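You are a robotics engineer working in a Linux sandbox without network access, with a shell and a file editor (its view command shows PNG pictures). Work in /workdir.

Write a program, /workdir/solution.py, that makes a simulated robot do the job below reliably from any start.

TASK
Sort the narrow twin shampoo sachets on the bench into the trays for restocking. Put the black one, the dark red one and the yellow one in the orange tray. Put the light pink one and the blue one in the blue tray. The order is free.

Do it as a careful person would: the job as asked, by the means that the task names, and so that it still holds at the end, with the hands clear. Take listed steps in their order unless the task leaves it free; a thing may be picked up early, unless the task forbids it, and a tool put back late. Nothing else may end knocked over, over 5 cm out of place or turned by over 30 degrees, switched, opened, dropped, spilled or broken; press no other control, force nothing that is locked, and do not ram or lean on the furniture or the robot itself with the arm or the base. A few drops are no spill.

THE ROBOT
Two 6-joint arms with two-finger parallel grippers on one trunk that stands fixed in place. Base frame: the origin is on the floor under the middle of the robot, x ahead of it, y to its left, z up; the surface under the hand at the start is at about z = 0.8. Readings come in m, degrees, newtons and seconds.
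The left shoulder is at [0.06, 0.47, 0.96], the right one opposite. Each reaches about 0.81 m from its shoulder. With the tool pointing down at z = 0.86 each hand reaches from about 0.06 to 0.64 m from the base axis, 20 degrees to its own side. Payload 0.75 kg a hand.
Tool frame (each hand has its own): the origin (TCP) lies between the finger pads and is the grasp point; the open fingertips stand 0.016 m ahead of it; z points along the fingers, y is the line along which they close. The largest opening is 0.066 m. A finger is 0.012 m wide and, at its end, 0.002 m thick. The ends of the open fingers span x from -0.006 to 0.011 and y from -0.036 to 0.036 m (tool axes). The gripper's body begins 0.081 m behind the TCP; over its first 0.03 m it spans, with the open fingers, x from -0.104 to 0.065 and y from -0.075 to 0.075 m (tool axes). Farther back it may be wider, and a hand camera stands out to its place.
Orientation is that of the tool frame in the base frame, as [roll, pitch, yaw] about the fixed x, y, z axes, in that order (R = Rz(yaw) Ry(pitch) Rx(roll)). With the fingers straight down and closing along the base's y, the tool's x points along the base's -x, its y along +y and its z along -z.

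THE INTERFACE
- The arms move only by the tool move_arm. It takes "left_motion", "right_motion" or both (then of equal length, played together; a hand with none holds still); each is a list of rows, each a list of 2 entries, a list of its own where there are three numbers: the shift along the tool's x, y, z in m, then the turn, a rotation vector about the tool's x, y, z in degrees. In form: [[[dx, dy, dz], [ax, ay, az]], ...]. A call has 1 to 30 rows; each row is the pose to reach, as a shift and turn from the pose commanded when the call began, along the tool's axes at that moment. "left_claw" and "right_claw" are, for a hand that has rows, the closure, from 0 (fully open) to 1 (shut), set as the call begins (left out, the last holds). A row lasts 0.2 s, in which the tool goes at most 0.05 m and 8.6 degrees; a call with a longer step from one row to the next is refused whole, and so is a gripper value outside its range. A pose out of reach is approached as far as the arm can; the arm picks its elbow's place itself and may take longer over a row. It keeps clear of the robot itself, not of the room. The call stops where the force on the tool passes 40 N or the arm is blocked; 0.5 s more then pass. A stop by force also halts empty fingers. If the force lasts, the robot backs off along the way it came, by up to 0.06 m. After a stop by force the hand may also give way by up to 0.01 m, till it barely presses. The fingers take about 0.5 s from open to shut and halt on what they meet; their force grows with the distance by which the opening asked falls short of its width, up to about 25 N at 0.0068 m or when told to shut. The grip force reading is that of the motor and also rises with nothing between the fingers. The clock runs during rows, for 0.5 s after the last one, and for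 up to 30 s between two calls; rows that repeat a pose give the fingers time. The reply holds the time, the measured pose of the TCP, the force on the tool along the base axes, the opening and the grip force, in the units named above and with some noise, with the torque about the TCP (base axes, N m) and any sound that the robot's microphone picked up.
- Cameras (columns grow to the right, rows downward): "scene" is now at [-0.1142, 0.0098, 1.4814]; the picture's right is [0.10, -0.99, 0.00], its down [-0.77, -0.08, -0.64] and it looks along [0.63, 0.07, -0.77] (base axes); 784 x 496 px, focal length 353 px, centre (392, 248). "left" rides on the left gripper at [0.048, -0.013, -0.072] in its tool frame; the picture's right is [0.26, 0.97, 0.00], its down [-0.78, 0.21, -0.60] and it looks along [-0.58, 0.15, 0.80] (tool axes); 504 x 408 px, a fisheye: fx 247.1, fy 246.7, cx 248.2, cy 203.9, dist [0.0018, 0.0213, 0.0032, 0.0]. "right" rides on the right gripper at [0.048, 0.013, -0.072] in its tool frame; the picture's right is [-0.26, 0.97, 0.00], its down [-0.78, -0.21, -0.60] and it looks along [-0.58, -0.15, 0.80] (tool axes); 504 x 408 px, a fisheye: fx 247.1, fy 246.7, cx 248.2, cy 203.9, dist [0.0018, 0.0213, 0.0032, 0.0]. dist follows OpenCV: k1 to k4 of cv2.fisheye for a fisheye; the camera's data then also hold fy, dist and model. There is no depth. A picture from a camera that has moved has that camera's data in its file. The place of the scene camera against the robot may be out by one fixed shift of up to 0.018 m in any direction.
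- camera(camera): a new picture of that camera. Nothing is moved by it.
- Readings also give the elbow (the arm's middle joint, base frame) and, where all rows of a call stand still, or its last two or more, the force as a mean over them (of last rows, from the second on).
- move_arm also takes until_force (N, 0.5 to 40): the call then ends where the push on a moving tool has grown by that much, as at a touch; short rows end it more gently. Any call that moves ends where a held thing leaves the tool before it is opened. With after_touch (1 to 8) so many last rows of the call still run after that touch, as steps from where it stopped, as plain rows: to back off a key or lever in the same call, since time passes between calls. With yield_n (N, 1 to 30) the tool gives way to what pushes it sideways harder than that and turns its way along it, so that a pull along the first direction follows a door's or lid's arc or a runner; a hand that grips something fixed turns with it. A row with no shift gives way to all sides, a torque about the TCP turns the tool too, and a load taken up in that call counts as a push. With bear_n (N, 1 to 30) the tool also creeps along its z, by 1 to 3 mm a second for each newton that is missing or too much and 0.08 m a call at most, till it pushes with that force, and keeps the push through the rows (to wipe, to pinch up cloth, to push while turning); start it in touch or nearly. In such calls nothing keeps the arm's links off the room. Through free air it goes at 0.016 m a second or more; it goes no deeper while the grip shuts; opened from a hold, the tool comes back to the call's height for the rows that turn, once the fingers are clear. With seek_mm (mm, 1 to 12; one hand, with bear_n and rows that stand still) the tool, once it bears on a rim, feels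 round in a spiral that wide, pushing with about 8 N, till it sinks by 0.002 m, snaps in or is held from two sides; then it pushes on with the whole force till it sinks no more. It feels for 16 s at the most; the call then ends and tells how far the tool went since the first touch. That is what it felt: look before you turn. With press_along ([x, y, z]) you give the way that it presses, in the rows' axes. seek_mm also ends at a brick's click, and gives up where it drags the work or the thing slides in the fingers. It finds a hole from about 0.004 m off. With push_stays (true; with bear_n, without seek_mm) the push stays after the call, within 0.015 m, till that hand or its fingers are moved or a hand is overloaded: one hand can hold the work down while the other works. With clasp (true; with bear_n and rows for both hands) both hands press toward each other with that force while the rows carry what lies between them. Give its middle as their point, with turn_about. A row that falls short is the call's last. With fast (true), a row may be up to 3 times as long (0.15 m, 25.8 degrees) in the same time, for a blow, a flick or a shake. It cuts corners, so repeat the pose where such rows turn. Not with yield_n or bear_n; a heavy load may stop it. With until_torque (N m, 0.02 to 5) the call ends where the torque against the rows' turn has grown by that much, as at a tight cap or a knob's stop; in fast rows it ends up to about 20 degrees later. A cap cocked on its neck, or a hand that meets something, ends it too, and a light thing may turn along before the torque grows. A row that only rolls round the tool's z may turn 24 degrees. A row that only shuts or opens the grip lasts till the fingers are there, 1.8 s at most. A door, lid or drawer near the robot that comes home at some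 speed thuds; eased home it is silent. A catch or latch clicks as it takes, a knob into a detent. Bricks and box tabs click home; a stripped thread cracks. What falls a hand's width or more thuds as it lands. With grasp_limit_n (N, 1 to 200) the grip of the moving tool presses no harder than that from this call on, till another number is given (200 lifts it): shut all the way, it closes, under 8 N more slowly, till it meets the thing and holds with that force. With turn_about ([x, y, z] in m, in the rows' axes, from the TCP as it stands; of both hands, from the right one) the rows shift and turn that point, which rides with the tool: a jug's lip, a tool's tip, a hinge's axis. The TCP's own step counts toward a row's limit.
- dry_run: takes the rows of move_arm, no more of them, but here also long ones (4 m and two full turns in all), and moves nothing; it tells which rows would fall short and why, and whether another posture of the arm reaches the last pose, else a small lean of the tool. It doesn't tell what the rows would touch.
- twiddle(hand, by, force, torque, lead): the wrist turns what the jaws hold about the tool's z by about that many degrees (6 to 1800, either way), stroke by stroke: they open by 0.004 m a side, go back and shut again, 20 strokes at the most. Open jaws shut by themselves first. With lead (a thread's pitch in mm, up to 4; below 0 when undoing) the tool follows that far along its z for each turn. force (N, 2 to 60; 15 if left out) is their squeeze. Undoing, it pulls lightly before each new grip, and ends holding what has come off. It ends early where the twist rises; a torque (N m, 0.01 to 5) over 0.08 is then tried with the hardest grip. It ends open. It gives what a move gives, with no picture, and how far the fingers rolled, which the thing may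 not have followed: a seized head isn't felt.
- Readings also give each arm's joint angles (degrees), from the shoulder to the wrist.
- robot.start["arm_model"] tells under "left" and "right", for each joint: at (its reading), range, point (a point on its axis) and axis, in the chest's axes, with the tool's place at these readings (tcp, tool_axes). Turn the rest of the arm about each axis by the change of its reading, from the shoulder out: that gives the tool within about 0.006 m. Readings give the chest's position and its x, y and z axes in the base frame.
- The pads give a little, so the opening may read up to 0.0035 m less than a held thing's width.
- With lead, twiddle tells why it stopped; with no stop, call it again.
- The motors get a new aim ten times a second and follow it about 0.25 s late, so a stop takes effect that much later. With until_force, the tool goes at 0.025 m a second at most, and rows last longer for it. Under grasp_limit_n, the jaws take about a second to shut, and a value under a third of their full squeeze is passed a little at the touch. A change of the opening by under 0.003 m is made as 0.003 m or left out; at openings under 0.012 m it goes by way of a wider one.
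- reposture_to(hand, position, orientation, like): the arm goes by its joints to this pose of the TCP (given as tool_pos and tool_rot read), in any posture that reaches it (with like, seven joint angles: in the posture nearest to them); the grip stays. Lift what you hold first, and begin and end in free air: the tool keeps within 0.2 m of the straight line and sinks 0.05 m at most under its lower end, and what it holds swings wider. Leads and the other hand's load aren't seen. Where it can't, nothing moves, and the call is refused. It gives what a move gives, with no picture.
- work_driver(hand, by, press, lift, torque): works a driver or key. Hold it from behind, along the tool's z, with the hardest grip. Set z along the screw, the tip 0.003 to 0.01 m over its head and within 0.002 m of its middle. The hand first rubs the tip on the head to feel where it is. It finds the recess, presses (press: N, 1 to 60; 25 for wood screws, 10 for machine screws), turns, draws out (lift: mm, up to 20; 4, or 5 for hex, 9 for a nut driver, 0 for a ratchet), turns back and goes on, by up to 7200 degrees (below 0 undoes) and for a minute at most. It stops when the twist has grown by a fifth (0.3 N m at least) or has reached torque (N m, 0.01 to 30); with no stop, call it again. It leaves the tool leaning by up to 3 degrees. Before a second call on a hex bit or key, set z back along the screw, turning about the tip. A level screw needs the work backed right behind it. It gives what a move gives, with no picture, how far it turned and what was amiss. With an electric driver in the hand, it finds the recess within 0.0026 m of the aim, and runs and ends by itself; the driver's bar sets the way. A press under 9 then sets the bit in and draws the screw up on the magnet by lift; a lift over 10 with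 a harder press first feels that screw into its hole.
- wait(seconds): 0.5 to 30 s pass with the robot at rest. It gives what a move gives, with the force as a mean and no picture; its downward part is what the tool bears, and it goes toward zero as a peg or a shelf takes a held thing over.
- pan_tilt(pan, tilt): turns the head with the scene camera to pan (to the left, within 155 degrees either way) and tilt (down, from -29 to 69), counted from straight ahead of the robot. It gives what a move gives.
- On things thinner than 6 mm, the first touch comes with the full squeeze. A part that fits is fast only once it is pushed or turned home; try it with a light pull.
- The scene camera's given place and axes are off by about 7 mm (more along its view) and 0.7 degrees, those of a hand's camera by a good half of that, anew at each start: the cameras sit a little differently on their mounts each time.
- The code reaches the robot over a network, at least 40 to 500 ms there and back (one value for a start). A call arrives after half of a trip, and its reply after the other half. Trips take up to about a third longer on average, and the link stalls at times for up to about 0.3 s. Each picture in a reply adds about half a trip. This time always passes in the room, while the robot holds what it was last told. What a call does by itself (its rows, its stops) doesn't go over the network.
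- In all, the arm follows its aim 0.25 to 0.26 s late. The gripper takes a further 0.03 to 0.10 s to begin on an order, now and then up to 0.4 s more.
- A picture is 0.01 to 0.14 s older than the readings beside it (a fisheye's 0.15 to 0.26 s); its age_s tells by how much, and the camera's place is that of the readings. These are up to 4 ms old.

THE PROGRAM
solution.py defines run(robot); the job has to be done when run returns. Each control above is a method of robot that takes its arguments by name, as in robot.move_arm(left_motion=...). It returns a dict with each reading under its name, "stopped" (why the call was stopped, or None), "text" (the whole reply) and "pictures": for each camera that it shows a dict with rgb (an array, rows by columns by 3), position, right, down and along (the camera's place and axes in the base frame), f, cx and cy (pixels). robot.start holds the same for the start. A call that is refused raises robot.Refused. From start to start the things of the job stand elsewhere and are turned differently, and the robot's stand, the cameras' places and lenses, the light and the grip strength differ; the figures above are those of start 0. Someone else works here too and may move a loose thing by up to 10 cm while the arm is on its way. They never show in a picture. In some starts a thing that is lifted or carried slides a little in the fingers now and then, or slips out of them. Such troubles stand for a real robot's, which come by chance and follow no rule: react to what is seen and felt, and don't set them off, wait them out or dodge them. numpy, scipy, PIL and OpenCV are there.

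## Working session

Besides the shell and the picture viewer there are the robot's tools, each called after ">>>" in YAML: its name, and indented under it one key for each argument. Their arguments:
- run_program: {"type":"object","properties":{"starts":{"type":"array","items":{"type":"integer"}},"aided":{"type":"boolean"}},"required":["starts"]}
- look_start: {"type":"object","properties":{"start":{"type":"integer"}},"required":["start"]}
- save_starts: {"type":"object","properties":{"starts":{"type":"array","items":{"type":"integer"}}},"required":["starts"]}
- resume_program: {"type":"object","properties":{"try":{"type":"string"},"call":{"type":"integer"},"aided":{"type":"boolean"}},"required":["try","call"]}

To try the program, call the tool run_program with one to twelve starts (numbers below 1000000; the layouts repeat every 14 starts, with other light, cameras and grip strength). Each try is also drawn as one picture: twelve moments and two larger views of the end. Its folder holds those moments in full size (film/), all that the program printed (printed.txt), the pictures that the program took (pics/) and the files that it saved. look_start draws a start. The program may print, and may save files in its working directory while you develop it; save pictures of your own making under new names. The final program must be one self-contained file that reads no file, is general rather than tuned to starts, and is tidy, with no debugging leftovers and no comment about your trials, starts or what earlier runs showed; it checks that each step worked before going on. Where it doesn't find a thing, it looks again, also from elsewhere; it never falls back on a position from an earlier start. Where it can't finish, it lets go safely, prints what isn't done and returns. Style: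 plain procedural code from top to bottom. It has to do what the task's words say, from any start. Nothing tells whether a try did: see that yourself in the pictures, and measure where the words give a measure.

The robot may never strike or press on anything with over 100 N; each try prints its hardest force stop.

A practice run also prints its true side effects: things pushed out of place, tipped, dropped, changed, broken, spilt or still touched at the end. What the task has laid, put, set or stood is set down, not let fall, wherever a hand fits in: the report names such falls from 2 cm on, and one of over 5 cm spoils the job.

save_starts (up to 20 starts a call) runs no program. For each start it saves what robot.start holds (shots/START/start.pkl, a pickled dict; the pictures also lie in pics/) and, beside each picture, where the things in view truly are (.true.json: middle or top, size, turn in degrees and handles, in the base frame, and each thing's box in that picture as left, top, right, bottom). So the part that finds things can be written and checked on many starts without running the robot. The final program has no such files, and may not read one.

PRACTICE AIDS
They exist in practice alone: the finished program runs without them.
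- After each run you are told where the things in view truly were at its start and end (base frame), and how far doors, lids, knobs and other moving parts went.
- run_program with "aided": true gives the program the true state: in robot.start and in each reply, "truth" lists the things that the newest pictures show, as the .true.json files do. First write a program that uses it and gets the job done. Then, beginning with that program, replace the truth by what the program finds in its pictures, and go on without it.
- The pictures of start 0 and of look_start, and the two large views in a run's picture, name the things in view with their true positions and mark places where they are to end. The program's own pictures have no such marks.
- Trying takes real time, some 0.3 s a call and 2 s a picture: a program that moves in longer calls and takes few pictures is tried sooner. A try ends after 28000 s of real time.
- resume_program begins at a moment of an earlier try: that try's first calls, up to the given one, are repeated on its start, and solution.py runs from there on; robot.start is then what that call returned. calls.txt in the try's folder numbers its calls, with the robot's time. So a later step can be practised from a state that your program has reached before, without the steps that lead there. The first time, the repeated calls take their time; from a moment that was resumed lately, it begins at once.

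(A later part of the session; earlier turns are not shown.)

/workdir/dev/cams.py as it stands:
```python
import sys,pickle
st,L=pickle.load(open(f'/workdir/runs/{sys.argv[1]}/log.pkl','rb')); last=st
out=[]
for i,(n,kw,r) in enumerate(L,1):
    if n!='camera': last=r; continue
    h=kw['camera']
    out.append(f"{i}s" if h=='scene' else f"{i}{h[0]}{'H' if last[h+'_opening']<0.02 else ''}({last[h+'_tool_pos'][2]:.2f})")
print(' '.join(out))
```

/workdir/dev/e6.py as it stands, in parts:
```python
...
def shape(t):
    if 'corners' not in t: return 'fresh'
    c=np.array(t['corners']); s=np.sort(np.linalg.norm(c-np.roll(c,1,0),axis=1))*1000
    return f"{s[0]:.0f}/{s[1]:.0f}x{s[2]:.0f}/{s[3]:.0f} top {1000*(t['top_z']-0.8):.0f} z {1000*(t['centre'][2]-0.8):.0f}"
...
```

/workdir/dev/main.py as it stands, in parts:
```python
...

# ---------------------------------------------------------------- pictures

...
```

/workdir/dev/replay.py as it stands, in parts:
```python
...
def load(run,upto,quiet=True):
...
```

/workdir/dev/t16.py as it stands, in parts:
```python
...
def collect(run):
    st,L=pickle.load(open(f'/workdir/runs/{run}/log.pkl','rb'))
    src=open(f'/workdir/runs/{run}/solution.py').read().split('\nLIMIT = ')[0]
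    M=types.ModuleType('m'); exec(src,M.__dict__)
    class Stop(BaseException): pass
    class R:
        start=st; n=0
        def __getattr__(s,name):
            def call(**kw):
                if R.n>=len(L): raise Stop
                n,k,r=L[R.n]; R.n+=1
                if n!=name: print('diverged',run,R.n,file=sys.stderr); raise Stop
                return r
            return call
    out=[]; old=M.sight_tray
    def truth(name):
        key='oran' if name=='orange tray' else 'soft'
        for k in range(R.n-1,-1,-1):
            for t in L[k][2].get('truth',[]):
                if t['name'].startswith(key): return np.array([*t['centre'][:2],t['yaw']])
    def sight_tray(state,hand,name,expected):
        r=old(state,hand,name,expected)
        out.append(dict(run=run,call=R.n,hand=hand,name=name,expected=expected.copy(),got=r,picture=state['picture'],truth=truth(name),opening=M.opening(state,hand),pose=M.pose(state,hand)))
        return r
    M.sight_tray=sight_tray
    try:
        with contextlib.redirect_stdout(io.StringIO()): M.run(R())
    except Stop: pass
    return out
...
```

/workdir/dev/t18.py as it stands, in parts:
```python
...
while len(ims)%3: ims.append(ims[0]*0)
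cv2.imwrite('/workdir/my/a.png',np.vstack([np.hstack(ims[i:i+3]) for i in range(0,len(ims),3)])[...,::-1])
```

>>> run_program:
  starts: [18,23,13,22,16,20,21,25]
  aided: true

```text
start 18: the program ran to its end; ended at 264 s after 188 calls; force stops 1, the hardest at 40 N; side effects: none; picture: runs/012_start18/film.png
truly, at the start (base frame, m): shampoo twin sachet middle [0.437, -0.152, 0.808], turned 174.0 degrees; softener tray middle [0.656, -0.197, 0.83], turned 48.0 degrees; shampoo twin sachet middle [0.388, 0.229, 0.809], turned 16.0 degrees; orange powder tray middle [0.587, 0.044, 0.83], turned -161.0 degrees; shampoo twin sachet middle [0.31, -0.249, 0.808], turned 47.0 degrees; shampoo twin sachet middle [0.267, -0.034, 0.809], turned 101.0 degrees; shampoo twin sachet middle [0.513, 0.249, 0.808], turned -98.0 degrees; kitchen scale tare button middle [0.514, -0.49, 0.819], slid to -0.0 (shut 0.0, open 0.002); kitchen scale middle [0.6, -0.435, 0.809], turned -90.0 degrees
truly, at the end (base frame, m): shampoo twin sachet middle [0.65, -0.18, 0.811]; softener tray middle [0.656, -0.197, 0.83], turned 48.0 degrees; shampoo twin sachet middle [0.589, 0.053, 0.815]; orange powder tray middle [0.587, 0.044, 0.83], turned -161.0 degrees; shampoo twin sachet middle [0.662, -0.2, 0.809]; shampoo twin sachet middle [0.603, 0.027, 0.814]; kitchen scale tare button middle [0.514, -0.49, 0.819], slid to -0.0 (shut 0.0, open 0.002)
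truly, parts that move: kitchen scale tare button slides from 0 (shut) to 2 (open) mm: -0 at the start, -0 to -0 on the way, -0 at the end; spray bottle trigger turns from 0 (shut) to 20 (open) degrees: -0 at the start, -0 to -0 on the way, -0 at the end; left bench drawer slides from 0 (shut) to 330 (open) mm: 0 at the start, 0 to 0 on the way, 0 at the end; middle bench drawer slides from 0 (shut) to 330 (open) mm: -0 at the start, -0 to -0 on the way, -0 at the end
  0.1 -0.2  0.  -0.1] 0.96
  blue: at the touch z 0.8173, off 0.0043 -0.0029, tilt [ 1.  -0.3]
    pinch 0.0052 [-0.0007 -0.0005 -0.0007] 0.0041 0.1
    holds? 0.1 0.55
    holds? 0.1 0.54
  tray [ 0.6534 -0.1973 51.9751]
  close [ 0.6589 -0.2014 52.3709]
  release 7.0 [ 0.6615 -0.198   0.8444] [-0.0019 -0.0033 -0.0004] [21. 10.] 0.2
  in tray {'yellow': 0.0, 'dark red': 0.0, 'black': 0.0, 'blue': 0.46, 'light pink': 0.38, 'back': 0.21}
survey 0 {'orange tray': [0.601, 0.03, 18.741], 'blue tray': [0.675, -0.218, 228.279], 'yellow': [0.517, 0.236, 172.914], 'dark red': [0.395, 0.216, 105.874], 'black': [0.265, -0.049, 10.939]} {}
('yellow', 'left', None) 113.0
    tilt [-3.1 -3.6  5.6 -0.   0.2 -0.8] 0.98
  yellow: at the touch z 0.8157, off 0.0010 -0.0004, tilt [-1.2 -4.6]
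    pinch 0.0052 [ 0.0001 -0.0004  0.0007] 0.0043 1.9
  tray [ 0.5813  0.0306 14.8445]
  close [ 0.5808  0.0325 15.716 ]
  release 15.1 [0.5781 0.0153 0.8432] [ 0.0004 -0.0007  0.001 ] [ 23. -21.] 1.8
  in tray {'yellow': 0.81, 'dark red': 0.0, 'black': 0.0, 'blue': 0.0, 'light pink': 0.0, 'back': 0.0}
survey 0 {'orange tray': [0.601, 0.03, 18.591], 'blue tray': [0.676, -0.218, 228.377], 'dark red': [0.395, 0.216, 105.826], 'black': [0.264, -0.049, 10.8]} {}
('black', 'left', None) 161.9
    tilt [-1.5  0.4  5.8  0.2  0.1 -0.9] 0.95
  black: at the touch z 0.8163, off 0.0034 -0.0012, tilt [-2.1 -5.9]
   STOP 129 stopped in row 1 (left hand): the held thing left the tool; the commanded pose is now the measured one
    pinch 0.0048 [0.0031 0.0016 0.0002] 0.0043 0.3
  tray [ 0.578   0.0303 15.577 ]
  close [ 0.5773  0.0327 16.6453]
  release 12.5 [0.5751 0.0238 0.8494] [ 0.0016 -0.0001  0.0022] [ 21. -19.] 1.5
  in tray {'yellow': 0.18, 'dark red': 0.05, 'black': 0.28, 'blue': 0.0, 'light pink': 0.0, 'back': 0.41}
survey 0 {'orange tray': [0.601, 0.03, 18.541], 'blue tray': [0.676, -0.218, 228.311], 'dark red': [0.395, 0.216, 106.053]} {}
('dark red', 'left', None) 211.9
    tilt [ 1.5 -0.3  0.3 -0.2  0.5 -0.8] 0.97
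  dark red: at the touch z 0.8161, off 0.0034 -0.0004, tilt [-0.8 -5.2]
    pinch 0.0049 [-0.0004  0.0002 -0.0001] 0.0038 1.6
  tray [ 0.5827  0.028  15.1915]
  close [ 0.5816  0.0321 15.6325]
  release 13.3 [0.587  0.0252 0.8576] [ 0.0007  0.0012 -0.003 ] [ 25. -21.] 0.4
  in tray {'yellow': 0.0, 'dark red': 1.06, 'black': 0.08, 'blue': 0.0, 'light pink': 0.0, 'back': 0.12}
survey 0 {'orange tray': [0.601, 0.03, 18.493], 'blue tray': [0.676, -0.218, 228.17]} {}
real 552 cpu 43

start 23: the program ran to its end; ended at 339 s after 195 calls; force stops 0; side effects: none; picture: runs/012_start23/film.png
truly, at the start (base frame, m): shampoo twin sachet middle [0.463, -0.178, 0.808], turned 169.0 degrees; softener tray middle [0.67, -0.168, 0.83], turned 91.0 degrees; shampoo twin sachet middle [0.341, 0.224, 0.809], turned 55.0 degrees; orange powder tray middle [0.527, 0.079, 0.83], turned -90.0 degrees; shampoo twin sachet middle [0.418, -0.451, 0.808], turned 2.0 degrees; shampoo twin sachet middle [0.271, -0.009, 0.809], turned 93.0 degrees; shampoo twin sachet middle [0.419, 0.329, 0.808], turned 90.0 degrees
truly, at the end (base frame, m): shampoo twin sachet middle [0.688, -0.163, 0.809]; softener tray middle [0.67, -0.168, 0.83], turned 91.0 degrees; shampoo twin sachet middle [0.534, 0.119, 0.82]; orange powder tray middle [0.527, 0.079, 0.83], turned -90.0 degrees; shampoo twin sachet middle [0.71, -0.17, 0.813]; shampoo twin sachet middle [0.524, 0.105, 0.813]; shampoo twin sachet middle [0.532, 0.1, 0.815]; kitchen scale tare button middle [0.514, -0.49, 0.819], slid to -0.0 (shut 0.0, open 0.002)
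truly, parts that move: left bench drawer slides from 0 (shut) to 330 (open) mm: 0 at the start, 0 to 0 on the way, 0 at the end; middle bench drawer slides from 0 (shut) to 330 (open) mm: -0 at the start, -0 to -0 on the way, -0 at the end; spray bottle trigger turns from 0 (shut) to 20 (open) degrees: -0 at the start, -0 to -0 on the way, -0 at the end; right bench drawer slides from 0 (shut) to 330 (open) mm: 0 at the start, 0 to 0 on the way, 0 at the end; kitchen scale tare button slides from 0 (shut) to 2 (open) mm: -0 at the start, -0 to -0 on the way, -0 at the end
back': 0.0}
survey 0 {'orange tray': [0.544, 0.086, 269.557], 'blue tray': [0.689, -0.165, 89.088], 'black': [0.273, -0.003, 3.475], 'blue': [0.475, -0.174, 78.097], 'light pink': [0.425, -0.445, 91.071]} {}
('black', 'left', None) 131.1
    tilt [ 0.1  0.2 -1.  -0.  -0.2  0.5] 0.94
  black: at the touch z 0.8177, off 0.0023 -0.0011, tilt [-0.1  3.7]
    pinch 0.0042 [-0.001   0.0014 -0.0005] 0.004 1.5
  tray [5.241000e-01 8.400000e-02 2.685838e+02]
  close [ 0.5264  0.0898 88.4473]
  release 4.4 [0.5104 0.09   0.8463] [-0.0008 -0.0008  0.0032] [ 2. -2.] 1.6
  in tray {'yellow': 0.32, 'dark red': 0.0, 'black': 0.0, 'blue': 0.0, 'light pink': 0.0, 'back': 0.27}
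survey 0 {'orange tray': [0.544, 0.086, 269.43], 'blue tray': [0.689, -0.165, 89.117], 'blue': [0.475, -0.174, 78.03], 'light pink': [0.425, -0.445, 90.856]} {}
('blue', 'right', None) 188.3
    tilt [ 0.2  1.8 -0.9  0.1  0.   0.2] 0.95
  blue: at the touch z 0.8158, off 0.0034 -0.0028, tilt [1.2 1.4]
   STOP 129 stopped in row 1 (right hand): the held thing left the tool; the commanded pose is now the measured one
    pinch 0.0045 [-0.0011  0.0001  0.0003] 0.0044 2.0
  tray [ 0.6694 -0.1682 90.0496]
  close [ 0.6707 -0.1682 86.8819]
  release 18.9 [ 0.6867 -0.1727  0.8506] [-0.0019 -0.0002 -0.0002] [31. 15.] 1.6
  in tray {'yellow': 0.0, 'dark red': 0.0, 'black': 0.0, 'blue': 0.54, 'light pink': 0.0, 'back': 0.13}
survey 0 {'orange tray': [0.543, 0.087, 269.12], 'blue tray': [0.689, -0.165, 89.181], 'light pink': [0.425, -0.445, 90.819]} {}
('light pink', 'right', None) 245.0
    tilt [-0.1  1.  -0.1  0.2  0.   0.3] 0.95
  light pink: at the touch z 0.8162, off 0.0019 -0.0027, tilt [1.  2.4]
    pinch 0.0047 [-0.0022  0.      0.0005] 0.0044 0.6
  tray [ 0.6698 -0.1666 89.434 ]
  close None
  release 15.3 [ 0.6857 -0.1729  0.8516] [ 0.0001  0.0008 -0.001 ] [31. 15.] 1.0
  in tray {'yellow': 0.0, 'dark red': 0.02, 'black': 0.0, 'blue': 0.27, 'light pink': 0.68, 'back': 0.1}
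survey 0 {'orange tray': [0.543, 0.086, 269.33], 'blue tray': [0.689, -0.165, 89.151]} {}
survey 25 {'orange tray': [0.539, 0.085, 269.465], 'blue tray': [0.682, -0.164, 89.663]} {}
survey -25 {'orange tray': [0.548, 0.088, 269.826], 'blue tray': [0.696, -0.165, 89.998]} {}
survey left {'orange tray': [0.522, 0.077, 88.111], 'blue tray': [0.696, -0.165, 89.998]} {}
survey right {'orange tray': [0.537, 0.087, 88.393], 'blue tray': [0.666, -0.17, 268.497]} {}
Not done: the black sachet isn't seen in the orange tray.
real 2917 cpu 58

start 13: the program ran to its end; ended at 344 s after 200 calls; force stops 0; side effects: none; picture: runs/012_start13/film.png
truly, at the start (base frame, m): shampoo twin sachet middle [0.39, -0.101, 0.808], turned -87.0 degrees; softener tray middle [0.594, -0.107, 0.83], turned 162.0 degrees; shampoo twin sachet middle [0.261, 0.225, 0.809], turned -6.0 degrees; orange powder tray middle [0.667, 0.218, 0.83], turned -163.0 degrees; shampoo twin sachet middle [0.247, -0.192, 0.808], turned 152.0 degrees; shampoo twin sachet middle [0.371, 0.047, 0.809], turned 74.0 degrees; shampoo twin sachet middle [0.543, 0.417, 0.808], turned 67.0 degrees; kitchen scale tare button middle [0.514, -0.39, 0.819], slid to -0.0 (shut 0.0, open 0.002); kitchen scale middle [0.6, -0.335, 0.809], turned -90.0 degrees
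truly, at the end (base frame, m): shampoo twin sachet middle [0.597, -0.105, 0.808]; softener tray middle [0.594, -0.107, 0.83], turned 162.0 degrees; shampoo twin sachet middle [0.674, 0.27, 0.814]; orange powder tray middle [0.667, 0.219, 0.83], turned -163.0 degrees; shampoo twin sachet middle [0.596, -0.098, 0.814]; shampoo twin sachet middle [0.665, 0.263, 0.82]; shampoo twin sachet middle [0.666, 0.254, 0.814]; kitchen scale tare button middle [0.514, -0.39, 0.819], slid to -0.0 (shut 0.0, open 0.002)
truly, parts that move: kitchen scale tare button slides from 0 (shut) to 2 (open) mm: -0 at the start, -0 to -0 on the way, -0 at the end; spray bottle trigger turns from 0 (shut) to 20 (open) degrees: -0 at the start, -0 to -0 on the way, -0 at the end; middle bench drawer slides from 0 (shut) to 330 (open) mm: -0 at the start, -0 to -0 on the way, -0 at the end
49], 'light pink': [0.24, -0.199, 61.056]} {}
('black', 'left', None) 129.1
    tilt [ 0.7 -0.4  0.6  0.3  0.   0.1] 0.96
  black: at the touch z 0.8159, off 0.0043 -0.0001, tilt [1.1 0.9]
    pinch 0.0041 [-0.0008 -0.0003  0.0012] 0.0042 1.9
   STOP 95 stopped in row 1 (left hand): the held thing left the tool; the commanded pose is now the measured one
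  tray [ 0.6618  0.2241 19.8599]
  close [ 0.6636  0.2191 19.7556]
  release 9.6 [0.6629 0.2104 0.8462] [-0.0035  0.0009 -0.0033] [21. -9.] 0.8
  in tray {'yellow': 0.19, 'dark red': 0.01, 'black': 0.4, 'blue': 0.0, 'light pink': 0.0, 'back': 0.49}
survey 0 {'orange tray': [0.669, 0.205, 15.85], 'blue tray': [0.588, -0.119, 161.61], 'dark red': [0.261, 0.215, 82.863], 'light pink': [0.24, -0.199, 61.219]} {}
('light pink', 'right', None) 188.8
    tilt [-0.6  0.2 -0.6  0.1 -0.  -0.1] 0.97
  light pink: at the touch z 0.8169, off 0.0024 0.0004, tilt [ 0.3 -0.1]
   STOP 131 stopped in row 1 (right hand): the held thing left the tool; the commanded pose is now the measured one
    pinch 0.0052 [-0.0011 -0.0021  0.0001] 0.0045 2.1
  tray [ 5.926000e-01 -1.048000e-01  1.639841e+02]
  close [ 5.91900e-01 -1.07500e-01  1.63466e+02]
  release 9.7 [ 0.5887 -0.0982  0.8464] [ 0.0002 -0.0001  0.0016] [17. 12.] 1.9
  in tray {'yellow': 0.0, 'dark red': 0.0, 'black': 0.01, 'blue': 0.15, 'light pink': 0.82, 'back': 0.01}
survey 0 {'orange tray': [0.669, 0.205, 15.786], 'blue tray': [0.588, -0.119, 161.667], 'dark red': [0.261, 0.215, 82.863]} {}
('dark red', 'left', None) 247.8
    tilt [ 0.3 -0.3  0.7  0.2 -0.1  0.1] 0.96
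  dark red: at the touch z 0.8157, off 0.0046 0.0050, tilt [1.6 1. ]
    pinch 0.007 [-0.0021  0.0015 -0.0001] 0.0045 2.0
  tray [ 0.6637  0.2234 19.6773]
  close [ 0.6654  0.2183 19.8594]
  release 8.7 [0.6698 0.2199 0.8535] [-0.0043  0.0003  0.0001] [22. -9.] 1.7
  in tray {'yellow': 0.37, 'dark red': 0.03, 'black': 0.17, 'blue': 0.0, 'light pink': 0.0, 'back': 0.46}
survey 0 {'orange tray': [0.669, 0.205, 15.782], 'blue tray': [0.588, -0.119, 161.625]} {}
survey 25 {'orange tray': [0.664, 0.207, 15.869], 'blue tray': [0.584, -0.115, 161.473]} {}
survey -25 {'orange tray': [0.673, 0.203, 15.663], 'blue tray': [0.591, -0.123, 161.595]} {}
survey left {'orange tray': [0.667, 0.236, 19.152], 'blue tray': [0.591, -0.123, 161.595]} {}
survey right {'orange tray': [0.667, 0.236, 19.152], 'blue tray': [0.587, -0.103, 164.496]} {}
Not done: the dark red sachet isn't seen in the orange tray.
real 832 cpu 53

start 22: the program ran to its end; ended at 284 s after 187 calls; force stops 0; side effects: none; picture: runs/012_start22/film.png
truly, at the start (base frame, m): shampoo twin sachet middle [0.395, -0.091, 0.808], turned 90.0 degrees; softener tray middle [0.627, -0.177, 0.83], turned -177.0 degrees; shampoo twin sachet middle [0.288, 0.203, 0.809], turned -90.0 degrees; orange powder tray middle [0.591, 0.058, 0.83], turned -83.0 degrees; shampoo twin sachet middle [0.33, -0.21, 0.808], turned -62.0 degrees; shampoo twin sachet middle [0.351, 0.008, 0.809], turned -101.0 degrees; shampoo twin sachet middle [0.527, 0.389, 0.808], turned -171.0 degrees; kitchen scale middle [0.6, -0.385, 0.809], turned -90.0 degrees
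truly, at the end (base frame, m): shampoo twin sachet middle [0.634, -0.163, 0.808]; softener tray middle [0.627, -0.177, 0.83], turned -177.0 degrees; shampoo twin sachet middle [0.598, 0.074, 0.82]; orange powder tray middle [0.592, 0.057, 0.83], turned -83.0 degrees; shampoo twin sachet middle [0.636, -0.188, 0.811]; shampoo twin sachet middle [0.591, 0.068, 0.82]; shampoo twin sachet middle [0.606, 0.051, 0.815]; kitchen scale tare button middle [0.514, -0.44, 0.819], slid to -0.0 (shut 0.0, open 0.002)
truly, parts that move: kitchen scale tare button slides from 0 (shut) to 2 (open) mm: -0 at the start, -0 to -0 on the way, -0 at the end; spray bottle trigger turns from 0 (shut) to 20 (open) degrees: -0 at the start, -0 to -0 on the way, -0 at the end; left bench drawer slides from 0 (shut) to 330 (open) mm: 0 at the start, 0 to 0 on the way, 0 at the end
97.269], 'blue tray': [0.669, -0.177, 2.928], 'yellow': [0.561, 0.403, 100.242], 'dark red': [0.309, 0.213, 0.585], 'black': [0.374, 0.014, 170.8]} {}
('dark red', 'left', None) 104.5
    tilt [-4.   1.5  6.7  0.2  0.1 -0.4] 0.97
  dark red: at the touch z 0.8173, off 0.0096 -0.0049, tilt [-3.7 -2.2]
    pinch 0.0054 [-0.0008  0.002   0.0006] 0.0043 1.5
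  tray [5.85000e-01 5.75000e-02 9.73947e+01]
  close [5.86200e-01 5.76000e-02 9.65998e+01]
  release 10.1 [0.5944 0.057  0.8399] [-0.0006 -0.0014  0.0031] [ 19. -15.] 1.2
  in tray {'yellow': 0.0, 'dark red': 0.57, 'black': 0.0, 'blue': 0.0, 'light pink': 0.13, 'back': 0.03}
survey 0 {'orange tray': [0.63, 0.065, 97.19], 'blue tray': [0.669, -0.177, 2.437], 'yellow': [0.561, 0.402, 100.33], 'black': [0.374, 0.014, 170.781]} {}
('black', 'left', None) 155.6
    tilt [ 0.6  0.3  0.4  0.2  0.2 -0.3] 0.96
  black: at the touch z 0.8153, off 0.0045 -0.0005, tilt [-3.6 -1.5]
    pinch 0.005 [ 0.0022  0.0059 -0.0006] 0.0046 2.9
   STOP 125 stopped in row 4 (left hand): the held thing left the tool; the commanded pose is now the measured one
  tray [5.83900e-01 5.79000e-02 9.48912e+01]
  close [5.86400e-01 5.81000e-02 9.61006e+01]
  release 10.1 [0.5941 0.0623 0.8468] [-0.0009 -0.0005 -0.0002] [ 18. -14.] 2.5
  in tray {'yellow': 0.0, 'dark red': 0.43, 'black': 0.23, 'blue': 0.0, 'light pink': 0.0, 'back': 0.46}
survey 0 {'orange tray': [0.63, 0.064, 97.526], 'blue tray': [0.669, -0.177, 2.916], 'yellow': [0.561, 0.402, 100.323]} {}
('yellow', 'left', None) 205.3
    tilt [ 1.2 -1.1 -1.  -0.2  0.  -0.3] 0.98
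  yellow: at the touch z 0.8164, off 0.0017 0.0029, tilt [-2.3 -2.4]
    pinch 0.0052 [0.0006 0.0003 0.0009] 0.0046 1.4
  tray [5.88500e-01 5.08000e-02 9.65567e+01]
  close [5.88500e-01 5.08000e-02 9.82256e+01]
  release 10.8 [0.5957 0.0579 0.8476] [ 0.001  -0.0005  0.0035] [ 20. -16.] 1.8
  in tray {'yellow': 0.26, 'dark red': 0.39, 'black': 0.09, 'blue': 0.0, 'light pink': 0.0, 'back': 0.14}
survey 0 {'orange tray': [0.63, 0.064, 97.396], 'blue tray': [0.669, -0.178, 2.894]} {}
survey 25 {'orange tray': [0.629, 0.066, 96.961], 'blue tray': [0.668, -0.176, 2.951]} {}
survey -25 {'orange tray': [0.628, 0.062, 97.518], 'blue tray': [0.668, -0.179, 2.04]} {}
survey left {'orange tray': [0.594, 0.052, 97.982], 'blue tray': [0.668, -0.179, 2.04]} {}
survey right {'orange tray': [0.594, 0.052, 97.982], 'blue tray': [0.628, -0.181, 3.663]} {}
Not done: the black sachet isn't seen in the orange tray.
real 1141 cpu 56

start 16: the program ran to its end; ended at 315 s after 199 calls; force stops 0; side effects: none; picture: runs/012_start16/film.png
truly, at the start (base frame, m): shampoo twin sachet middle [0.309, -0.113, 0.808], turned 135.0 degrees; softener tray middle [0.661, -0.132, 0.83], turned 171.0 degrees; shampoo twin sachet middle [0.378, 0.204, 0.809], turned -42.0 degrees; orange powder tray middle [0.604, 0.111, 0.83], turned 90.0 degrees; shampoo twin sachet middle [0.433, -0.256, 0.808], turned 56.0 degrees; shampoo twin sachet middle [0.45, -0.111, 0.809], turned 3.0 degrees; shampoo twin sachet middle [0.555, 0.411, 0.808], turned 68.0 degrees
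truly, at the end (base frame, m): shampoo twin sachet middle [0.657, -0.095, 0.809]; softener tray middle [0.661, -0.132, 0.83], turned 171.0 degrees; shampoo twin sachet middle [0.59, 0.084, 0.824]; orange powder tray middle [0.604, 0.111, 0.83], turned 90.0 degrees; shampoo twin sachet middle [0.674, -0.116, 0.813]; shampoo twin sachet middle [0.604, 0.085, 0.816]; shampoo twin sachet middle [0.589, 0.089, 0.816]
truly, parts that move: left bench drawer slides from 0 (shut) to 330 (open) mm: 0 at the start, 0 to 0 on the way, 0 at the end; middle bench drawer slides from 0 (shut) to 330 (open) mm: -0 at the start, -0 to -0 on the way, -0 at the end; kitchen scale tare button slides from 0 (shut) to 2 (open) mm: -0 at the start, -0 to -0 on the way, -0 at the end; spray bottle trigger turns from 0 (shut) to 20 (open) degrees: -0 at the start, -0 to -0 on the way, -0 at the end
 'dark red': 0.46, 'black': 0.0, 'blue': 0.0, 'light pink': 0.02, 'back': 0.0}
survey 0 {'orange tray': [0.614, 0.125, 91.137], 'blue tray': [0.676, -0.122, 171.474], 'black': [0.457, -0.101, 94.557], 'blue': [0.312, -0.108, 44.762], 'light pink': [0.436, -0.246, 146.178]} {}
('blue', 'right', None) 113.2
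    tilt [-1.5  2.7  4.8  0.3  0.   0.3] 0.93
  blue: at the touch z 0.8147, off 0.0051 0.0022, tilt [1.4 2.8]
    pinch 0.0051 [-0.0016  0.0009  0.002 ] 0.004 0.9
  tray [ 0.6649 -0.1226 -7.0718]
  close [  0.6631  -0.1244 -10.4109]
  release 19.0 [ 0.6527 -0.115   0.8414] [ 0.0019 -0.0017 -0.    ] [29. 18.] 0.1
  in tray {'yellow': 0.0, 'dark red': 0.0, 'black': 0.02, 'blue': 0.58, 'light pink': 0.0, 'back': 0.13}
survey 0 {'orange tray': [0.614, 0.124, 91.137], 'blue tray': [0.676, -0.122, 351.463], 'black': [0.457, -0.101, 94.512], 'light pink': [0.436, -0.246, 146.146]} {}
('light pink', 'right', None) 177.8
    tilt [-0.8 -1.5  1.5 -0.   0.1  0.3] 0.96
  light pink: at the touch z 0.8159, off 0.0028 0.0060, tilt [-0.1  1.9]
    pinch 0.0039 [-0.0023 -0.0029 -0.0004] 0.0043 1.9
  tray [ 6.606000e-01 -1.271000e-01  1.726039e+02]
  close [ 6.603000e-01 -1.290000e-01  1.715863e+02]
  release 11.7 [ 0.6562 -0.1204  0.8481] [ 0.0009 -0.0004  0.0002] [28. 17.] 1.9
  in tray {'yellow': 0.0, 'dark red': 0.0, 'black': 0.08, 'blue': 0.26, 'light pink': 0.79, 'back': 0.14}
survey 0 {'orange tray': [0.614, 0.125, 91.08], 'blue tray': [0.676, -0.122, 171.489], 'black': [0.456, -0.101, 94.605]} {}
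('black', 'left', None) 229.1
    tilt [ 1.5 -0.9  5.6  0.1 -0.1 -0.1] 0.84
  black: at the touch z 0.8125, off -0.0024 -0.0012, tilt [ 1.2 -2.3]
    pinch 0.005 [-0.001  -0.0017  0.0016] 0.004 0.1
  tray [ 0.6036  0.1135 88.0585]
  close [ 0.6055  0.1082 90.3445]
  release 9.5 [0.6057 0.1159 0.8543] [-0.0014  0.0027 -0.0019] [ 18. -12.] 1.2
  in tray {'yellow': 0.02, 'dark red': 0.16, 'black': 0.01, 'blue': 0.0, 'light pink': 0.0, 'back': 0.0}
survey 0 {'orange tray': [0.614, 0.125, 90.998], 'blue tray': [0.676, -0.122, 171.502]} {}
survey 25 {'orange tray': [0.611, 0.125, 90.961], 'blue tray': [0.673, -0.122, 171.3]} {}
survey -25 {'orange tray': [0.615, 0.122, 90.506], 'blue tray': [0.678, -0.124, 171.28]} {}
survey left {'orange tray': [0.616, 0.112, 89.991], 'blue tray': [0.678, -0.124, 171.28]} {}
survey right {'orange tray': [0.616, 0.112, 89.991], 'blue tray': [0.663, -0.134, 172.316]} {}
Not done: the black sachet isn't seen in the orange tray.
real 1134 cpu 56

start 20: the program ran to its end; ended at 331 s after 189 calls; force stops 0; side effects: none; picture: runs/012_start20/film.png
truly, at the start (base frame, m): shampoo twin sachet middle [0.289, -0.119, 0.808], turned 53.0 degrees; softener tray middle [0.66, -0.076, 0.83], turned 14.0 degrees; shampoo twin sachet middle [0.286, 0.233, 0.809], turned -152.0 degrees; orange powder tray middle [0.618, 0.123, 0.83], turned 176.0 degrees; shampoo twin sachet middle [0.393, -0.307, 0.808], turned 63.0 degrees; shampoo twin sachet middle [0.411, 0.105, 0.809], turned 22.0 degrees; shampoo twin sachet middle [0.465, 0.357, 0.808], turned 103.0 degrees
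truly, at the end (base frame, m): shampoo twin sachet middle [0.661, -0.091, 0.815]; softener tray middle [0.66, -0.076, 0.83], turned 14.0 degrees; shampoo twin sachet middle [0.648, 0.161, 0.812]; orange powder tray middle [0.62, 0.123, 0.83], turned 176.0 degrees; shampoo twin sachet middle [0.66, -0.087, 0.809]; shampoo twin sachet middle [0.652, 0.166, 0.819]; shampoo twin sachet middle [0.639, 0.172, 0.821]; kitchen scale tare button middle [0.514, -0.39, 0.819], slid to -0.0 (shut 0.0, open 0.002)
truly, parts that move: kitchen scale tare button slides from 0 (shut) to 2 (open) mm: -0 at the start, -0 to -0 on the way, -0 at the end; right bench drawer slides from 0 (shut) to 330 (open) mm: 0 at the start, 0 to 0 on the way, 0 at the end; spray bottle trigger turns from 0 (shut) to 20 (open) degrees: -0 at the start, -0 to -0 on the way, -0 at the end
: 0.12, 'dark red': 0.79, 'black': 0.0, 'blue': 0.0, 'light pink': 0.0, 'back': 0.0}
survey 0 {'orange tray': [0.638, 0.137, 175.582], 'blue tray': [0.683, -0.066, 14.225], 'black': [0.422, 0.12, 113.479], 'blue': [0.295, -0.107, 143.933], 'light pink': [0.399, -0.298, 153.071]} {}
('black', 'left', None) 116.8
    tilt [ 0.4 -0.7  1.7  0.1  0.1 -0.5] 0.94
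  black: at the touch z 0.8149, off 0.0042 0.0010, tilt [ 2.7 -3.4]
    pinch 0.0052 [-0.0007 -0.0003  0.0001] 0.0044 1.9
  tray [6.176000e-01 1.214000e-01 1.762559e+02]
  close [6.113000e-01 1.181000e-01 1.763535e+02]
  release 7.8 [0.6216 0.1175 0.8522] [-0.0013 -0.0016  0.0025] [ 23. -14.] 0.7
  in tray {'yellow': 0.22, 'dark red': 0.03, 'black': 0.0, 'blue': 0.01, 'light pink': 0.0, 'back': 0.04}
survey 0 {'orange tray': [0.638, 0.136, 175.596], 'blue tray': [0.683, -0.066, 14.235], 'blue': [0.295, -0.107, 143.859], 'light pink': [0.4, -0.298, 153.331]} {}
('light pink', 'right', None) 169.8
    tilt [ 0.7 -1.3 -0.5 -0.2  0.  -0.2] 0.97
  light pink: at the touch z 0.8166, off 0.0031 0.0034, tilt [-0.  -1.5]
    pinch 0.0044 [-0.0025  0.      0.0002] 0.0044 2.1
  tray [ 0.6654 -0.0807 13.6535]
  close [ 0.6632 -0.0795 14.0104]
  release 32.4 [ 0.6542 -0.0812  0.8522] [ 0.     -0.0003  0.0016] [32. 21.] 1.9
  in tray {'yellow': 0.0, 'dark red': 0.09, 'black': 0.0, 'blue': 0.12, 'light pink': 0.57, 'back': 0.0}
survey 0 {'orange tray': [0.639, 0.138, 175.896], 'blue tray': [0.683, -0.066, 14.18], 'blue': [0.295, -0.107, 143.872]} {}
('blue', 'right', None) 235.4
    tilt [-0.2 -1.  -0.1 -0.  -0.3 -0. ] 0.96
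  blue: at the touch z 0.8173, off 0.0002 0.0013, tilt [-1.  -1.9]
    pinch 0.0057 [-0.001  -0.0005 -0.0001] 0.0041 2.2
  tray [ 0.6622 -0.0837 12.9626]
  close [ 0.662  -0.0811 14.2168]
  release 21.0 [ 0.6441 -0.077   0.8448] [ 0.0005 -0.001   0.0007] [30. 20.] 1.7
  in tray {'yellow': 0.0, 'dark red': 0.03, 'black': 0.01, 'blue': 0.48, 'light pink': 0.01, 'back': 0.19}
survey 0 {'orange tray': [0.639, 0.137, 175.455], 'blue tray': [0.683, -0.066, 14.176]} {}
survey 25 {'orange tray': [0.638, 0.136, 175.52], 'blue tray': [0.681, -0.067, 14.406]} {}
survey -25 {'orange tray': [0.639, 0.136, 175.992], 'blue tray': [0.683, -0.065, 14.367]} {}
survey left {'orange tray': [0.625, 0.132, 177.58], 'blue tray': [0.683, -0.065, 14.367]} {}
survey right {'orange tray': [0.625, 0.132, 177.58], 'blue tray': [0.655, -0.08, 15.167]} {}
Not done: the black sachet isn't seen in the orange tray.
real 2974 cpu 60

start 21: the program ran to its end; ended at 463 s after 267 calls; force stops 0; side effects: none; picture: runs/012_start21/film.png
truly, at the start (base frame, m): shampoo twin sachet middle [0.418, -0.375, 0.808], turned -164.0 degrees; softener tray middle [0.596, -0.349, 0.83], turned -7.0 degrees; shampoo twin sachet middle [0.351, 0.157, 0.809], turned -7.0 degrees; orange powder tray middle [0.561, -0.107, 0.83], turned 165.0 degrees; shampoo twin sachet middle [0.294, -0.345, 0.808], turned -102.0 degrees; shampoo twin sachet middle [0.251, -0.087, 0.809], turned -147.0 degrees; shampoo twin sachet middle [0.554, 0.139, 0.808], turned 59.0 degrees; kitchen scale middle [0.6, -0.535, 0.809], turned -90.0 degrees
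truly, at the end (base frame, m): shampoo twin sachet middle [0.598, -0.341, 0.812]; softener tray middle [0.596, -0.349, 0.83], turned -7.0 degrees; shampoo twin sachet middle [0.548, -0.117, 0.815]; orange powder tray middle [0.56, -0.108, 0.83], turned 165.0 degrees; shampoo twin sachet middle [0.604, -0.365, 0.808]; shampoo twin sachet middle [0.561, -0.121, 0.818]; shampoo twin sachet middle [0.541, -0.117, 0.826]; kitchen scale tare button middle [0.514, -0.59, 0.819], slid to -0.0 (shut 0.0, open 0.002)
truly, parts that move: kitchen scale tare button slides from 0 (shut) to 2 (open) mm: -0 at the start, -0 to -0 on the way, -0 at the end; spray bottle trigger turns from 0 (shut) to 20 (open) degrees: -0 at the start, -0 to -0 on the way, -0 at the end; left bench drawer slides from 0 (shut) to 330 (open) mm: 0 at the start, 0 to 0 on the way, 0 at the end; middle bench drawer slides from 0 (shut) to 330 (open) mm: -0 at the start, -0 to -0 on the way, -0 at the end
.3 [ 0.5543 -0.0941  0.8425] [0.0011 0.0017 0.0027] [8. 6.] 1.6
  in tray {'yellow': 0.0, 'dark red': 0.79, 'black': 0.04, 'blue': 0.0, 'light pink': 0.0, 'back': 0.03}
survey 0 {'orange tray': [0.591, -0.116, 164.794], 'blue tray': [0.632, -0.372, 172.844], 'yellow': [0.574, 0.14, 150.045]} {}
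('yellow', 'left', array([ 3.30000000e-01, -3.00000000e-02, -6.16132125e+01])) 256.0
    tilt [-0.8 -1.1  2.1  0.1 -0.1 -0.2] 0.96
  yellow: at the touch z 0.8170, off 0.0051 0.0001, tilt [-0.1 -1.3]
   STOP 169 stopped in row 1 (left hand): the held thing left the tool; the commanded pose is now the measured one
    pinch 0.005 [0.0006 0.0016 0.0005] 0.0041 2.6
survey 0 {'orange tray': [0.591, -0.116, 164.813], 'blue tray': [0.632, -0.372, 172.884], 'yellow': [0.309, -0.011, 123.467]} {}
('yellow', 'right', None) 307.7
    tilt [-0.5 -1.1  0.3 -0.2  0.2  0.4] 0.93
  yellow: at the touch z 0.8256, off -0.0027 0.0063, tilt [-3.4  3.1]
    pinch 0.003 [ 0.0008 -0.0006 -0.0003] 0.0037 0.1
    holds? 0.1 0.21
    holds? 0.1 0.23
  tray [ 5.574000e-01 -9.660000e-02  1.655308e+02]
    holds? 0.1 0.14
  close [ 5.528000e-01 -9.590000e-02  1.649721e+02]
  release 4.8 [ 0.5449 -0.1021  0.8475] [-0.0003 -0.0009 -0.0048] [4. 3.] 0.1
  in tray {'yellow': 0.0, 'dark red': 0.82, 'black': 0.01, 'blue': 0.0, 'light pink': 0.0, 'back': 0.0}
survey 0 {'orange tray': [0.591, -0.116, 164.761], 'blue tray': [0.632, -0.373, 173.0], 'yellow': [0.308, -0.007, 130.089]} {}
('yellow', 'right', None) 365.9
    tilt [ 0.2 -0.3  1.8 -0.2  0.2  0.5] 0.95
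  yellow: at the touch z 0.8171, off -0.0008 0.0055, tilt [-3.6  2.8]
    pinch 0.0044 [-0.0012 -0.0008 -0.0001] 0.0044 1.9
  tray [ 5.583000e-01 -9.660000e-02  1.663658e+02]
  close [ 5.530000e-01 -9.680000e-02  1.652619e+02]
  release 4.9 [ 0.5475 -0.1037  0.8477] [ 0.0009 -0.002  -0.0007] [5. 4.] 1.3
  in tray {'yellow': 0.0, 'dark red': 0.15, 'black': 0.03, 'blue': 0.0, 'light pink': 0.0, 'back': 0.32}
survey 0 {'orange tray': [0.591, -0.117, 164.604], 'blue tray': [0.632, -0.373, 172.984]} {}
survey 25 {'orange tray': [0.599, -0.116, 164.599], 'blue tray': [0.64, -0.374, 172.39]} {}
survey -25 {'orange tray': [0.581, -0.117, 164.438], 'blue tray': [0.623, -0.368, 172.726]} {}
survey left {'orange tray': [0.556, -0.113, 164.423], 'blue tray': [0.623, -0.368, 172.726]} {}
survey right {'orange tray': [0.554, -0.104, 164.944], 'blue tray': [0.594, -0.337, 171.765]} {}
Not done: the yellow sachet isn't seen in the orange tray.
real 1574 cpu 71

start 25: the program ran to its end; ended at 356 s after 188 calls; force stops 0; side effects: none; picture: runs/012_start25/film.png
truly, at the start (base frame, m): shampoo twin sachet middle [0.443, -0.01, 0.808], turned -116.0 degrees; softener tray middle [0.615, -0.065, 0.83], turned -96.0 degrees; shampoo twin sachet middle [0.336, 0.286, 0.809], turned 57.0 degrees; orange powder tray middle [0.571, 0.158, 0.83], turned -7.0 degrees; shampoo twin sachet middle [0.373, -0.148, 0.808], turned -134.0 degrees; shampoo twin sachet middle [0.291, 0.113, 0.809], turned -162.0 degrees; shampoo twin sachet middle [0.537, 0.438, 0.808], turned -59.0 degrees; kitchen scale tare button middle [0.514, -0.34, 0.819], slid to -0.0 (shut 0.0, open 0.002); kitchen scale middle [0.6, -0.285, 0.809], turned -90.0 degrees
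truly, at the end (base frame, m): shampoo twin sachet middle [0.656, -0.078, 0.812]; softener tray middle [0.615, -0.065, 0.83], turned -96.0 degrees; shampoo twin sachet middle [0.576, 0.169, 0.808]; orange powder tray middle [0.571, 0.158, 0.83], turned -7.0 degrees; shampoo twin sachet middle [0.637, -0.07, 0.808]; shampoo twin sachet middle [0.572, 0.15, 0.818]; shampoo twin sachet middle [0.571, 0.159, 0.813]; kitchen scale tare button middle [0.514, -0.34, 0.819], slid to -0.0 (shut 0.0, open 0.002)
truly, parts that move: kitchen scale tare button slides from 0 (shut) to 2 (open) mm: -0 at the start, -0 to -0 on the way, -0 at the end; spray bottle trigger turns from 0 (shut) to 20 (open) degrees: -0 at the start, -0 to -0 on the way, -0 at the end
': [0.582, 0.158, 172.947], 'blue tray': [0.626, -0.07, 82.626], 'black': [0.295, 0.114, 107.701], 'blue': [0.444, -0.01, 154.776], 'light pink': [0.373, -0.15, 136.552]} {}
('black', 'left', None) 131.2
    tilt [-0.2 -1.  -2.  -0.  -0.1  0.5] 0.96
  black: at the touch z 0.8173, off -0.0015 0.0022, tilt [-0.5  2.8]
   STOP 87 stopped in row 1 (left hand): the held thing left the tool; the commanded pose is now the measured one
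    pinch 0.0049 [-0.001   0.0003  0.0005] 0.0044 1.5
  tray [ 0.5715  0.1628 -1.532 ]
  close [ 0.5746  0.1579 -2.3338]
  release 2.3 [0.5699 0.158  0.8466] [-0.0011 -0.0007  0.0035] [ 4. -2.] 0.8
  in tray {'yellow': 0.18, 'dark red': 0.14, 'black': 0.4, 'blue': 0.0, 'light pink': 0.0, 'back': 0.54}
survey 0 {'orange tray': [0.582, 0.158, 173.052], 'blue tray': [0.626, -0.07, 82.632], 'blue': [0.444, -0.01, 154.649], 'light pink': [0.373, -0.15, 136.498]} {}
('light pink', 'right', None) 191.0
    tilt [-1.7 -0.   4.1 -0.2  0.   0.4] 0.96
  light pink: at the touch z 0.8150, off 0.0041 0.0009, tilt [-1.2  1.2]
    pinch 0.0047 [-0.0022 -0.0025 -0.0004] 0.0044 2.3
  tray [ 6.06800e-01 -6.47000e-02  8.78591e+01]
  close None
  release 15.0 [ 0.6226 -0.0692  0.8428] [-0.0017  0.0007 -0.    ] [26. 18.] 0.8
  in tray {'yellow': 0.0, 'dark red': 0.0, 'black': 0.01, 'blue': 0.06, 'light pink': 0.72, 'back': 0.03}
survey 0 {'orange tray': [0.582, 0.158, 173.052], 'blue tray': [0.626, -0.07, 262.701], 'blue': [0.444, -0.01, 154.737]} {}
('blue', 'right', None) 252.5
    tilt [ 0.1  1.4  2.2 -0.4 -0.1  0.1] 0.94
  blue: at the touch z 0.8198, off -0.0000 0.0023, tilt [-0.  2.]
    pinch 0.0038 [ 0.0006 -0.0001 -0.0004] 0.0048 2.0
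  tray [ 6.075000e-01 -6.050000e-02  2.682753e+02]
  close [ 6.17200e-01 -6.09000e-02  2.67492e+02]
  release 14.0 [ 0.6329 -0.0693  0.8503] [-0.0056 -0.0061  0.0035] [27. 19.] 2.0
  in tray {'yellow': 0.0, 'dark red': 0.15, 'black': 0.0, 'blue': 0.23, 'light pink': 0.37, 'back': 0.01}
survey 0 {'orange tray': [0.582, 0.158, 173.037], 'blue tray': [0.626, -0.07, 262.811]} {}
survey 25 {'orange tray': [0.582, 0.158, 172.898], 'blue tray': [0.625, -0.069, 262.815]} {}
survey -25 {'orange tray': [0.582, 0.157, 173.581], 'blue tray': [0.625, -0.071, 263.113]} {}
survey left {'orange tray': [0.57, 0.168, 177.503], 'blue tray': [0.625, -0.071, 263.113]} {}
survey right {'orange tray': [0.541, 0.176, 179.649], 'blue tray': [0.61, -0.047, 268.109]} {}
Not done: the blue sachet isn't seen in the blue tray.
real 640 cpu 58
```

```bash
cd /workdir/dev; for s in 23 13 20 25 16 21; do python3 cams.py 012_start$s; done
```

```text
1l(1.05) 2r(1.05) 6s 9l(0.94) 12l(0.94) 15l(0.85) 17l(0.85) 23l(0.82) 30lH(0.97) 32lH(0.92) 41l(0.97) 44s 46l(0.94) 49l(0.85) 51l(0.85) 57l(0.82) 65lH(0.97) 66lH(0.97) 68lH(0.92) 79l(0.97) 82s 84l(0.93) 87l(0.86) 89l(0.85) 94l(0.82) 101lH(0.97) 103lH(0.92) 113l(0.97) 116s 118r(0.93) 120r(0.86) 122r(0.85) 127r(0.82) 135rH(0.96) 137rH(0.91) 148r(0.96) 151s 153r(0.94) 156r(0.86) 158r(0.85) 164r(0.82) 171rH(0.96) 173rH(0.92) 182r(0.96) 185s 187s 189s 191l(1.08) 194r(1.08)
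1l(1.10) 2r(1.05) 6s 8r(0.94) 10r(0.86) 12r(0.85) 18r(0.82) 25rH(0.96) 27rH(0.92) 37r(0.97) 40s 42l(0.94) 44l(0.86) 50l(0.86) 52l(0.85) 57l(0.82) 63lH(0.96) 66lH(0.92) 77l(0.96) 80s 82l(0.93) 85l(0.85) 86l(0.85) 92l(0.82) 101lH(0.97) 103lH(0.91) 113l(0.96) 116s 118r(0.93) 121r(0.86) 123r(0.84) 129r(0.82) 137rH(0.97) 139rH(0.92) 149r(0.96) 152s 154l(0.93) 157l(0.85) 159l(0.85) 166l(0.82) 173lH(0.96) 176lH(0.92) 187l(0.96) 190s 192s 194s 196l(1.08) 199r(1.08)
1l(1.05) 2r(1.07) 6s 8l(0.94) 11l(0.86) 13l(0.84) 19l(0.82) 26lH(0.96) 28lH(0.91) 39l(0.96) 42s 44l(0.94) 47l(0.85) 49l(0.85) 55l(0.82) 62lH(0.96) 64lH(0.92) 73l(0.97) 76s 78l(0.94) 80l(0.86) 82l(0.85) 88l(0.81) 94lH(0.96) 97lH(0.92) 107l(0.96) 110s 112r(0.93) 115r(0.85) 117r(0.85) 124r(0.82) 131rH(0.95) 133rH(0.92) 144r(0.96) 147s 149r(0.94) 151r(0.86) 153r(0.85) 158r(0.82) 165rH(0.95) 167rH(0.92) 176r(0.96) 179s 181s 183s 185l(1.08) 188r(1.08)
1l(1.08) 2r(1.05) 6s 8l(0.94) 10l(0.86) 12l(0.84) 18l(0.82) 25lH(0.97) 27lH(0.92) 37l(0.97) 40s 42l(0.94) 45l(0.86) 47l(0.85) 52l(0.82) 59lH(0.97) 61lH(0.91) 71l(0.97) 74s 76l(0.94) 78l(0.86) 80l(0.85) 85l(0.82) 93lH(0.97) 95lH(0.92) 105l(0.97) 108s 110r(0.93) 112r(0.86) 114r(0.85) 120r(0.81) 127rH(0.96) 129rH(0.91) 138r(0.96) 141s 144r(0.92) 147r(0.85) 149r(0.84) 154r(0.82) 160rH(0.96) 163rH(0.92) 175r(0.95) 178s 180s 182s 184l(1.07) 187r(1.08)
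1l(1.10) 2r(1.09) 6s 8l(0.94) 10l(0.86) 12l(0.85) 17l(0.82) 24lH(0.97) 26lH(0.92) 38l(0.97) 41s 43l(0.94) 46l(0.86) 48l(0.85) 53l(0.82) 60lH(0.97) 63lH(0.92) 74l(0.97) 77s 79r(0.93) 82r(0.85) 88r(0.86) 90r(0.84) 95r(0.81) 102rH(0.95) 104rH(0.92) 113r(0.95) 116s 119r(0.94) 121r(0.86) 123r(0.85) 130r(0.82) 137rH(0.95) 139rH(0.92) 150r(0.96) 153s 156l(0.90) 158l(0.84) 160l(0.83) 167l(0.81) 173lH(0.96) 176lH(0.92) 186l(0.97) 189s 191s 193s 195l(1.08) 198r(1.08)
1l(1.04) 2r(1.07) 6s 8r(0.94) 10r(0.86) 15r(0.86) 17r(0.86) 19r(0.84) 26r(0.82) 34rH(0.97) 37rH(0.97) 40rH(0.92) 49r(0.97) 52s 54r(0.94) 57r(0.86) 59r(0.84) 65r(0.82) 72rH(0.97) 74rH(0.92) 83r(0.98) 86s 89r(0.94) 92r(0.86) 94r(0.85) 100r(0.82) 106rH(0.97) 108rH(0.92) 117r(0.97) 120s 122r(0.90) 124r(0.92) 126r(0.84) 127r(0.84) 132r(0.82) 138rH(0.97) 141rH(0.92) 150r(0.97) 153s 155l(0.93) 158l(0.93) 161l(0.85) 162l(0.85) 167l(0.82) 182s 184r(0.93) 186r(0.86) 188r(0.84) 193r(0.83) 198rH(0.95) 199rH(0.95) 202rH(0.97) 203rH(0.97) 206rH(0.92) 217r(0.97) 220s 223r(0.94) 225r(0.86) 227r(0.85) 234r(0.82) 241rH(0.97) 243rH(0.91) 254r(0.97) 257s 259s 261s 263l(1.08) 266r(1.08)
```

```bash
cd /workdir/dev; cat > pv2.py <<'E'
"""pv2.py cols scale run:call,call ..."""
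import sys,pickle,numpy as np,cv2
cols=int(sys.argv[1]); sc=float(sys.argv[2]); ims=[]
for a in sys.argv[3:]:
    run,calls=a.split(':'); st,L=pickle.load(open(f'/workdir/runs/{run}/log.pkl','rb'))
    for i in map(int,calls.split(',')):
        n,kw,r=L[i-1]; assert n=='camera',(i,n)
        im=r['pictures'][kw['camera']]['rgb'].copy()
        if im.shape[1]!=504: im=np.ascontiguousarray(im[40:448,140:644])
        im=np.ascontiguousarray(im[:320])
        cv2.putText(im,f'{run[9:]}:{i}',(10,25),0,0.8,(255,255,0),2); ims.append(cv2.resize(im,None,fx=sc,fy=sc,interpolation=cv2.INTER_AREA))
while len(ims)%cols: ims.append(ims[0]*0)
cv2.imwrite('/workdir/my/a.png',np.vstack([np.hstack(ims[i:i+cols]) for i in range(0,len(ims),cols)])[...,::-1])
E
python3 pv2.py 4 0.75 012_start23:79,101,103,113 012_start13:113,173,176,187 012_start20:73,94,97,107 012_start16:74,173,176,186 012_start21:193,198,241,254
```

```text
(no output)
```

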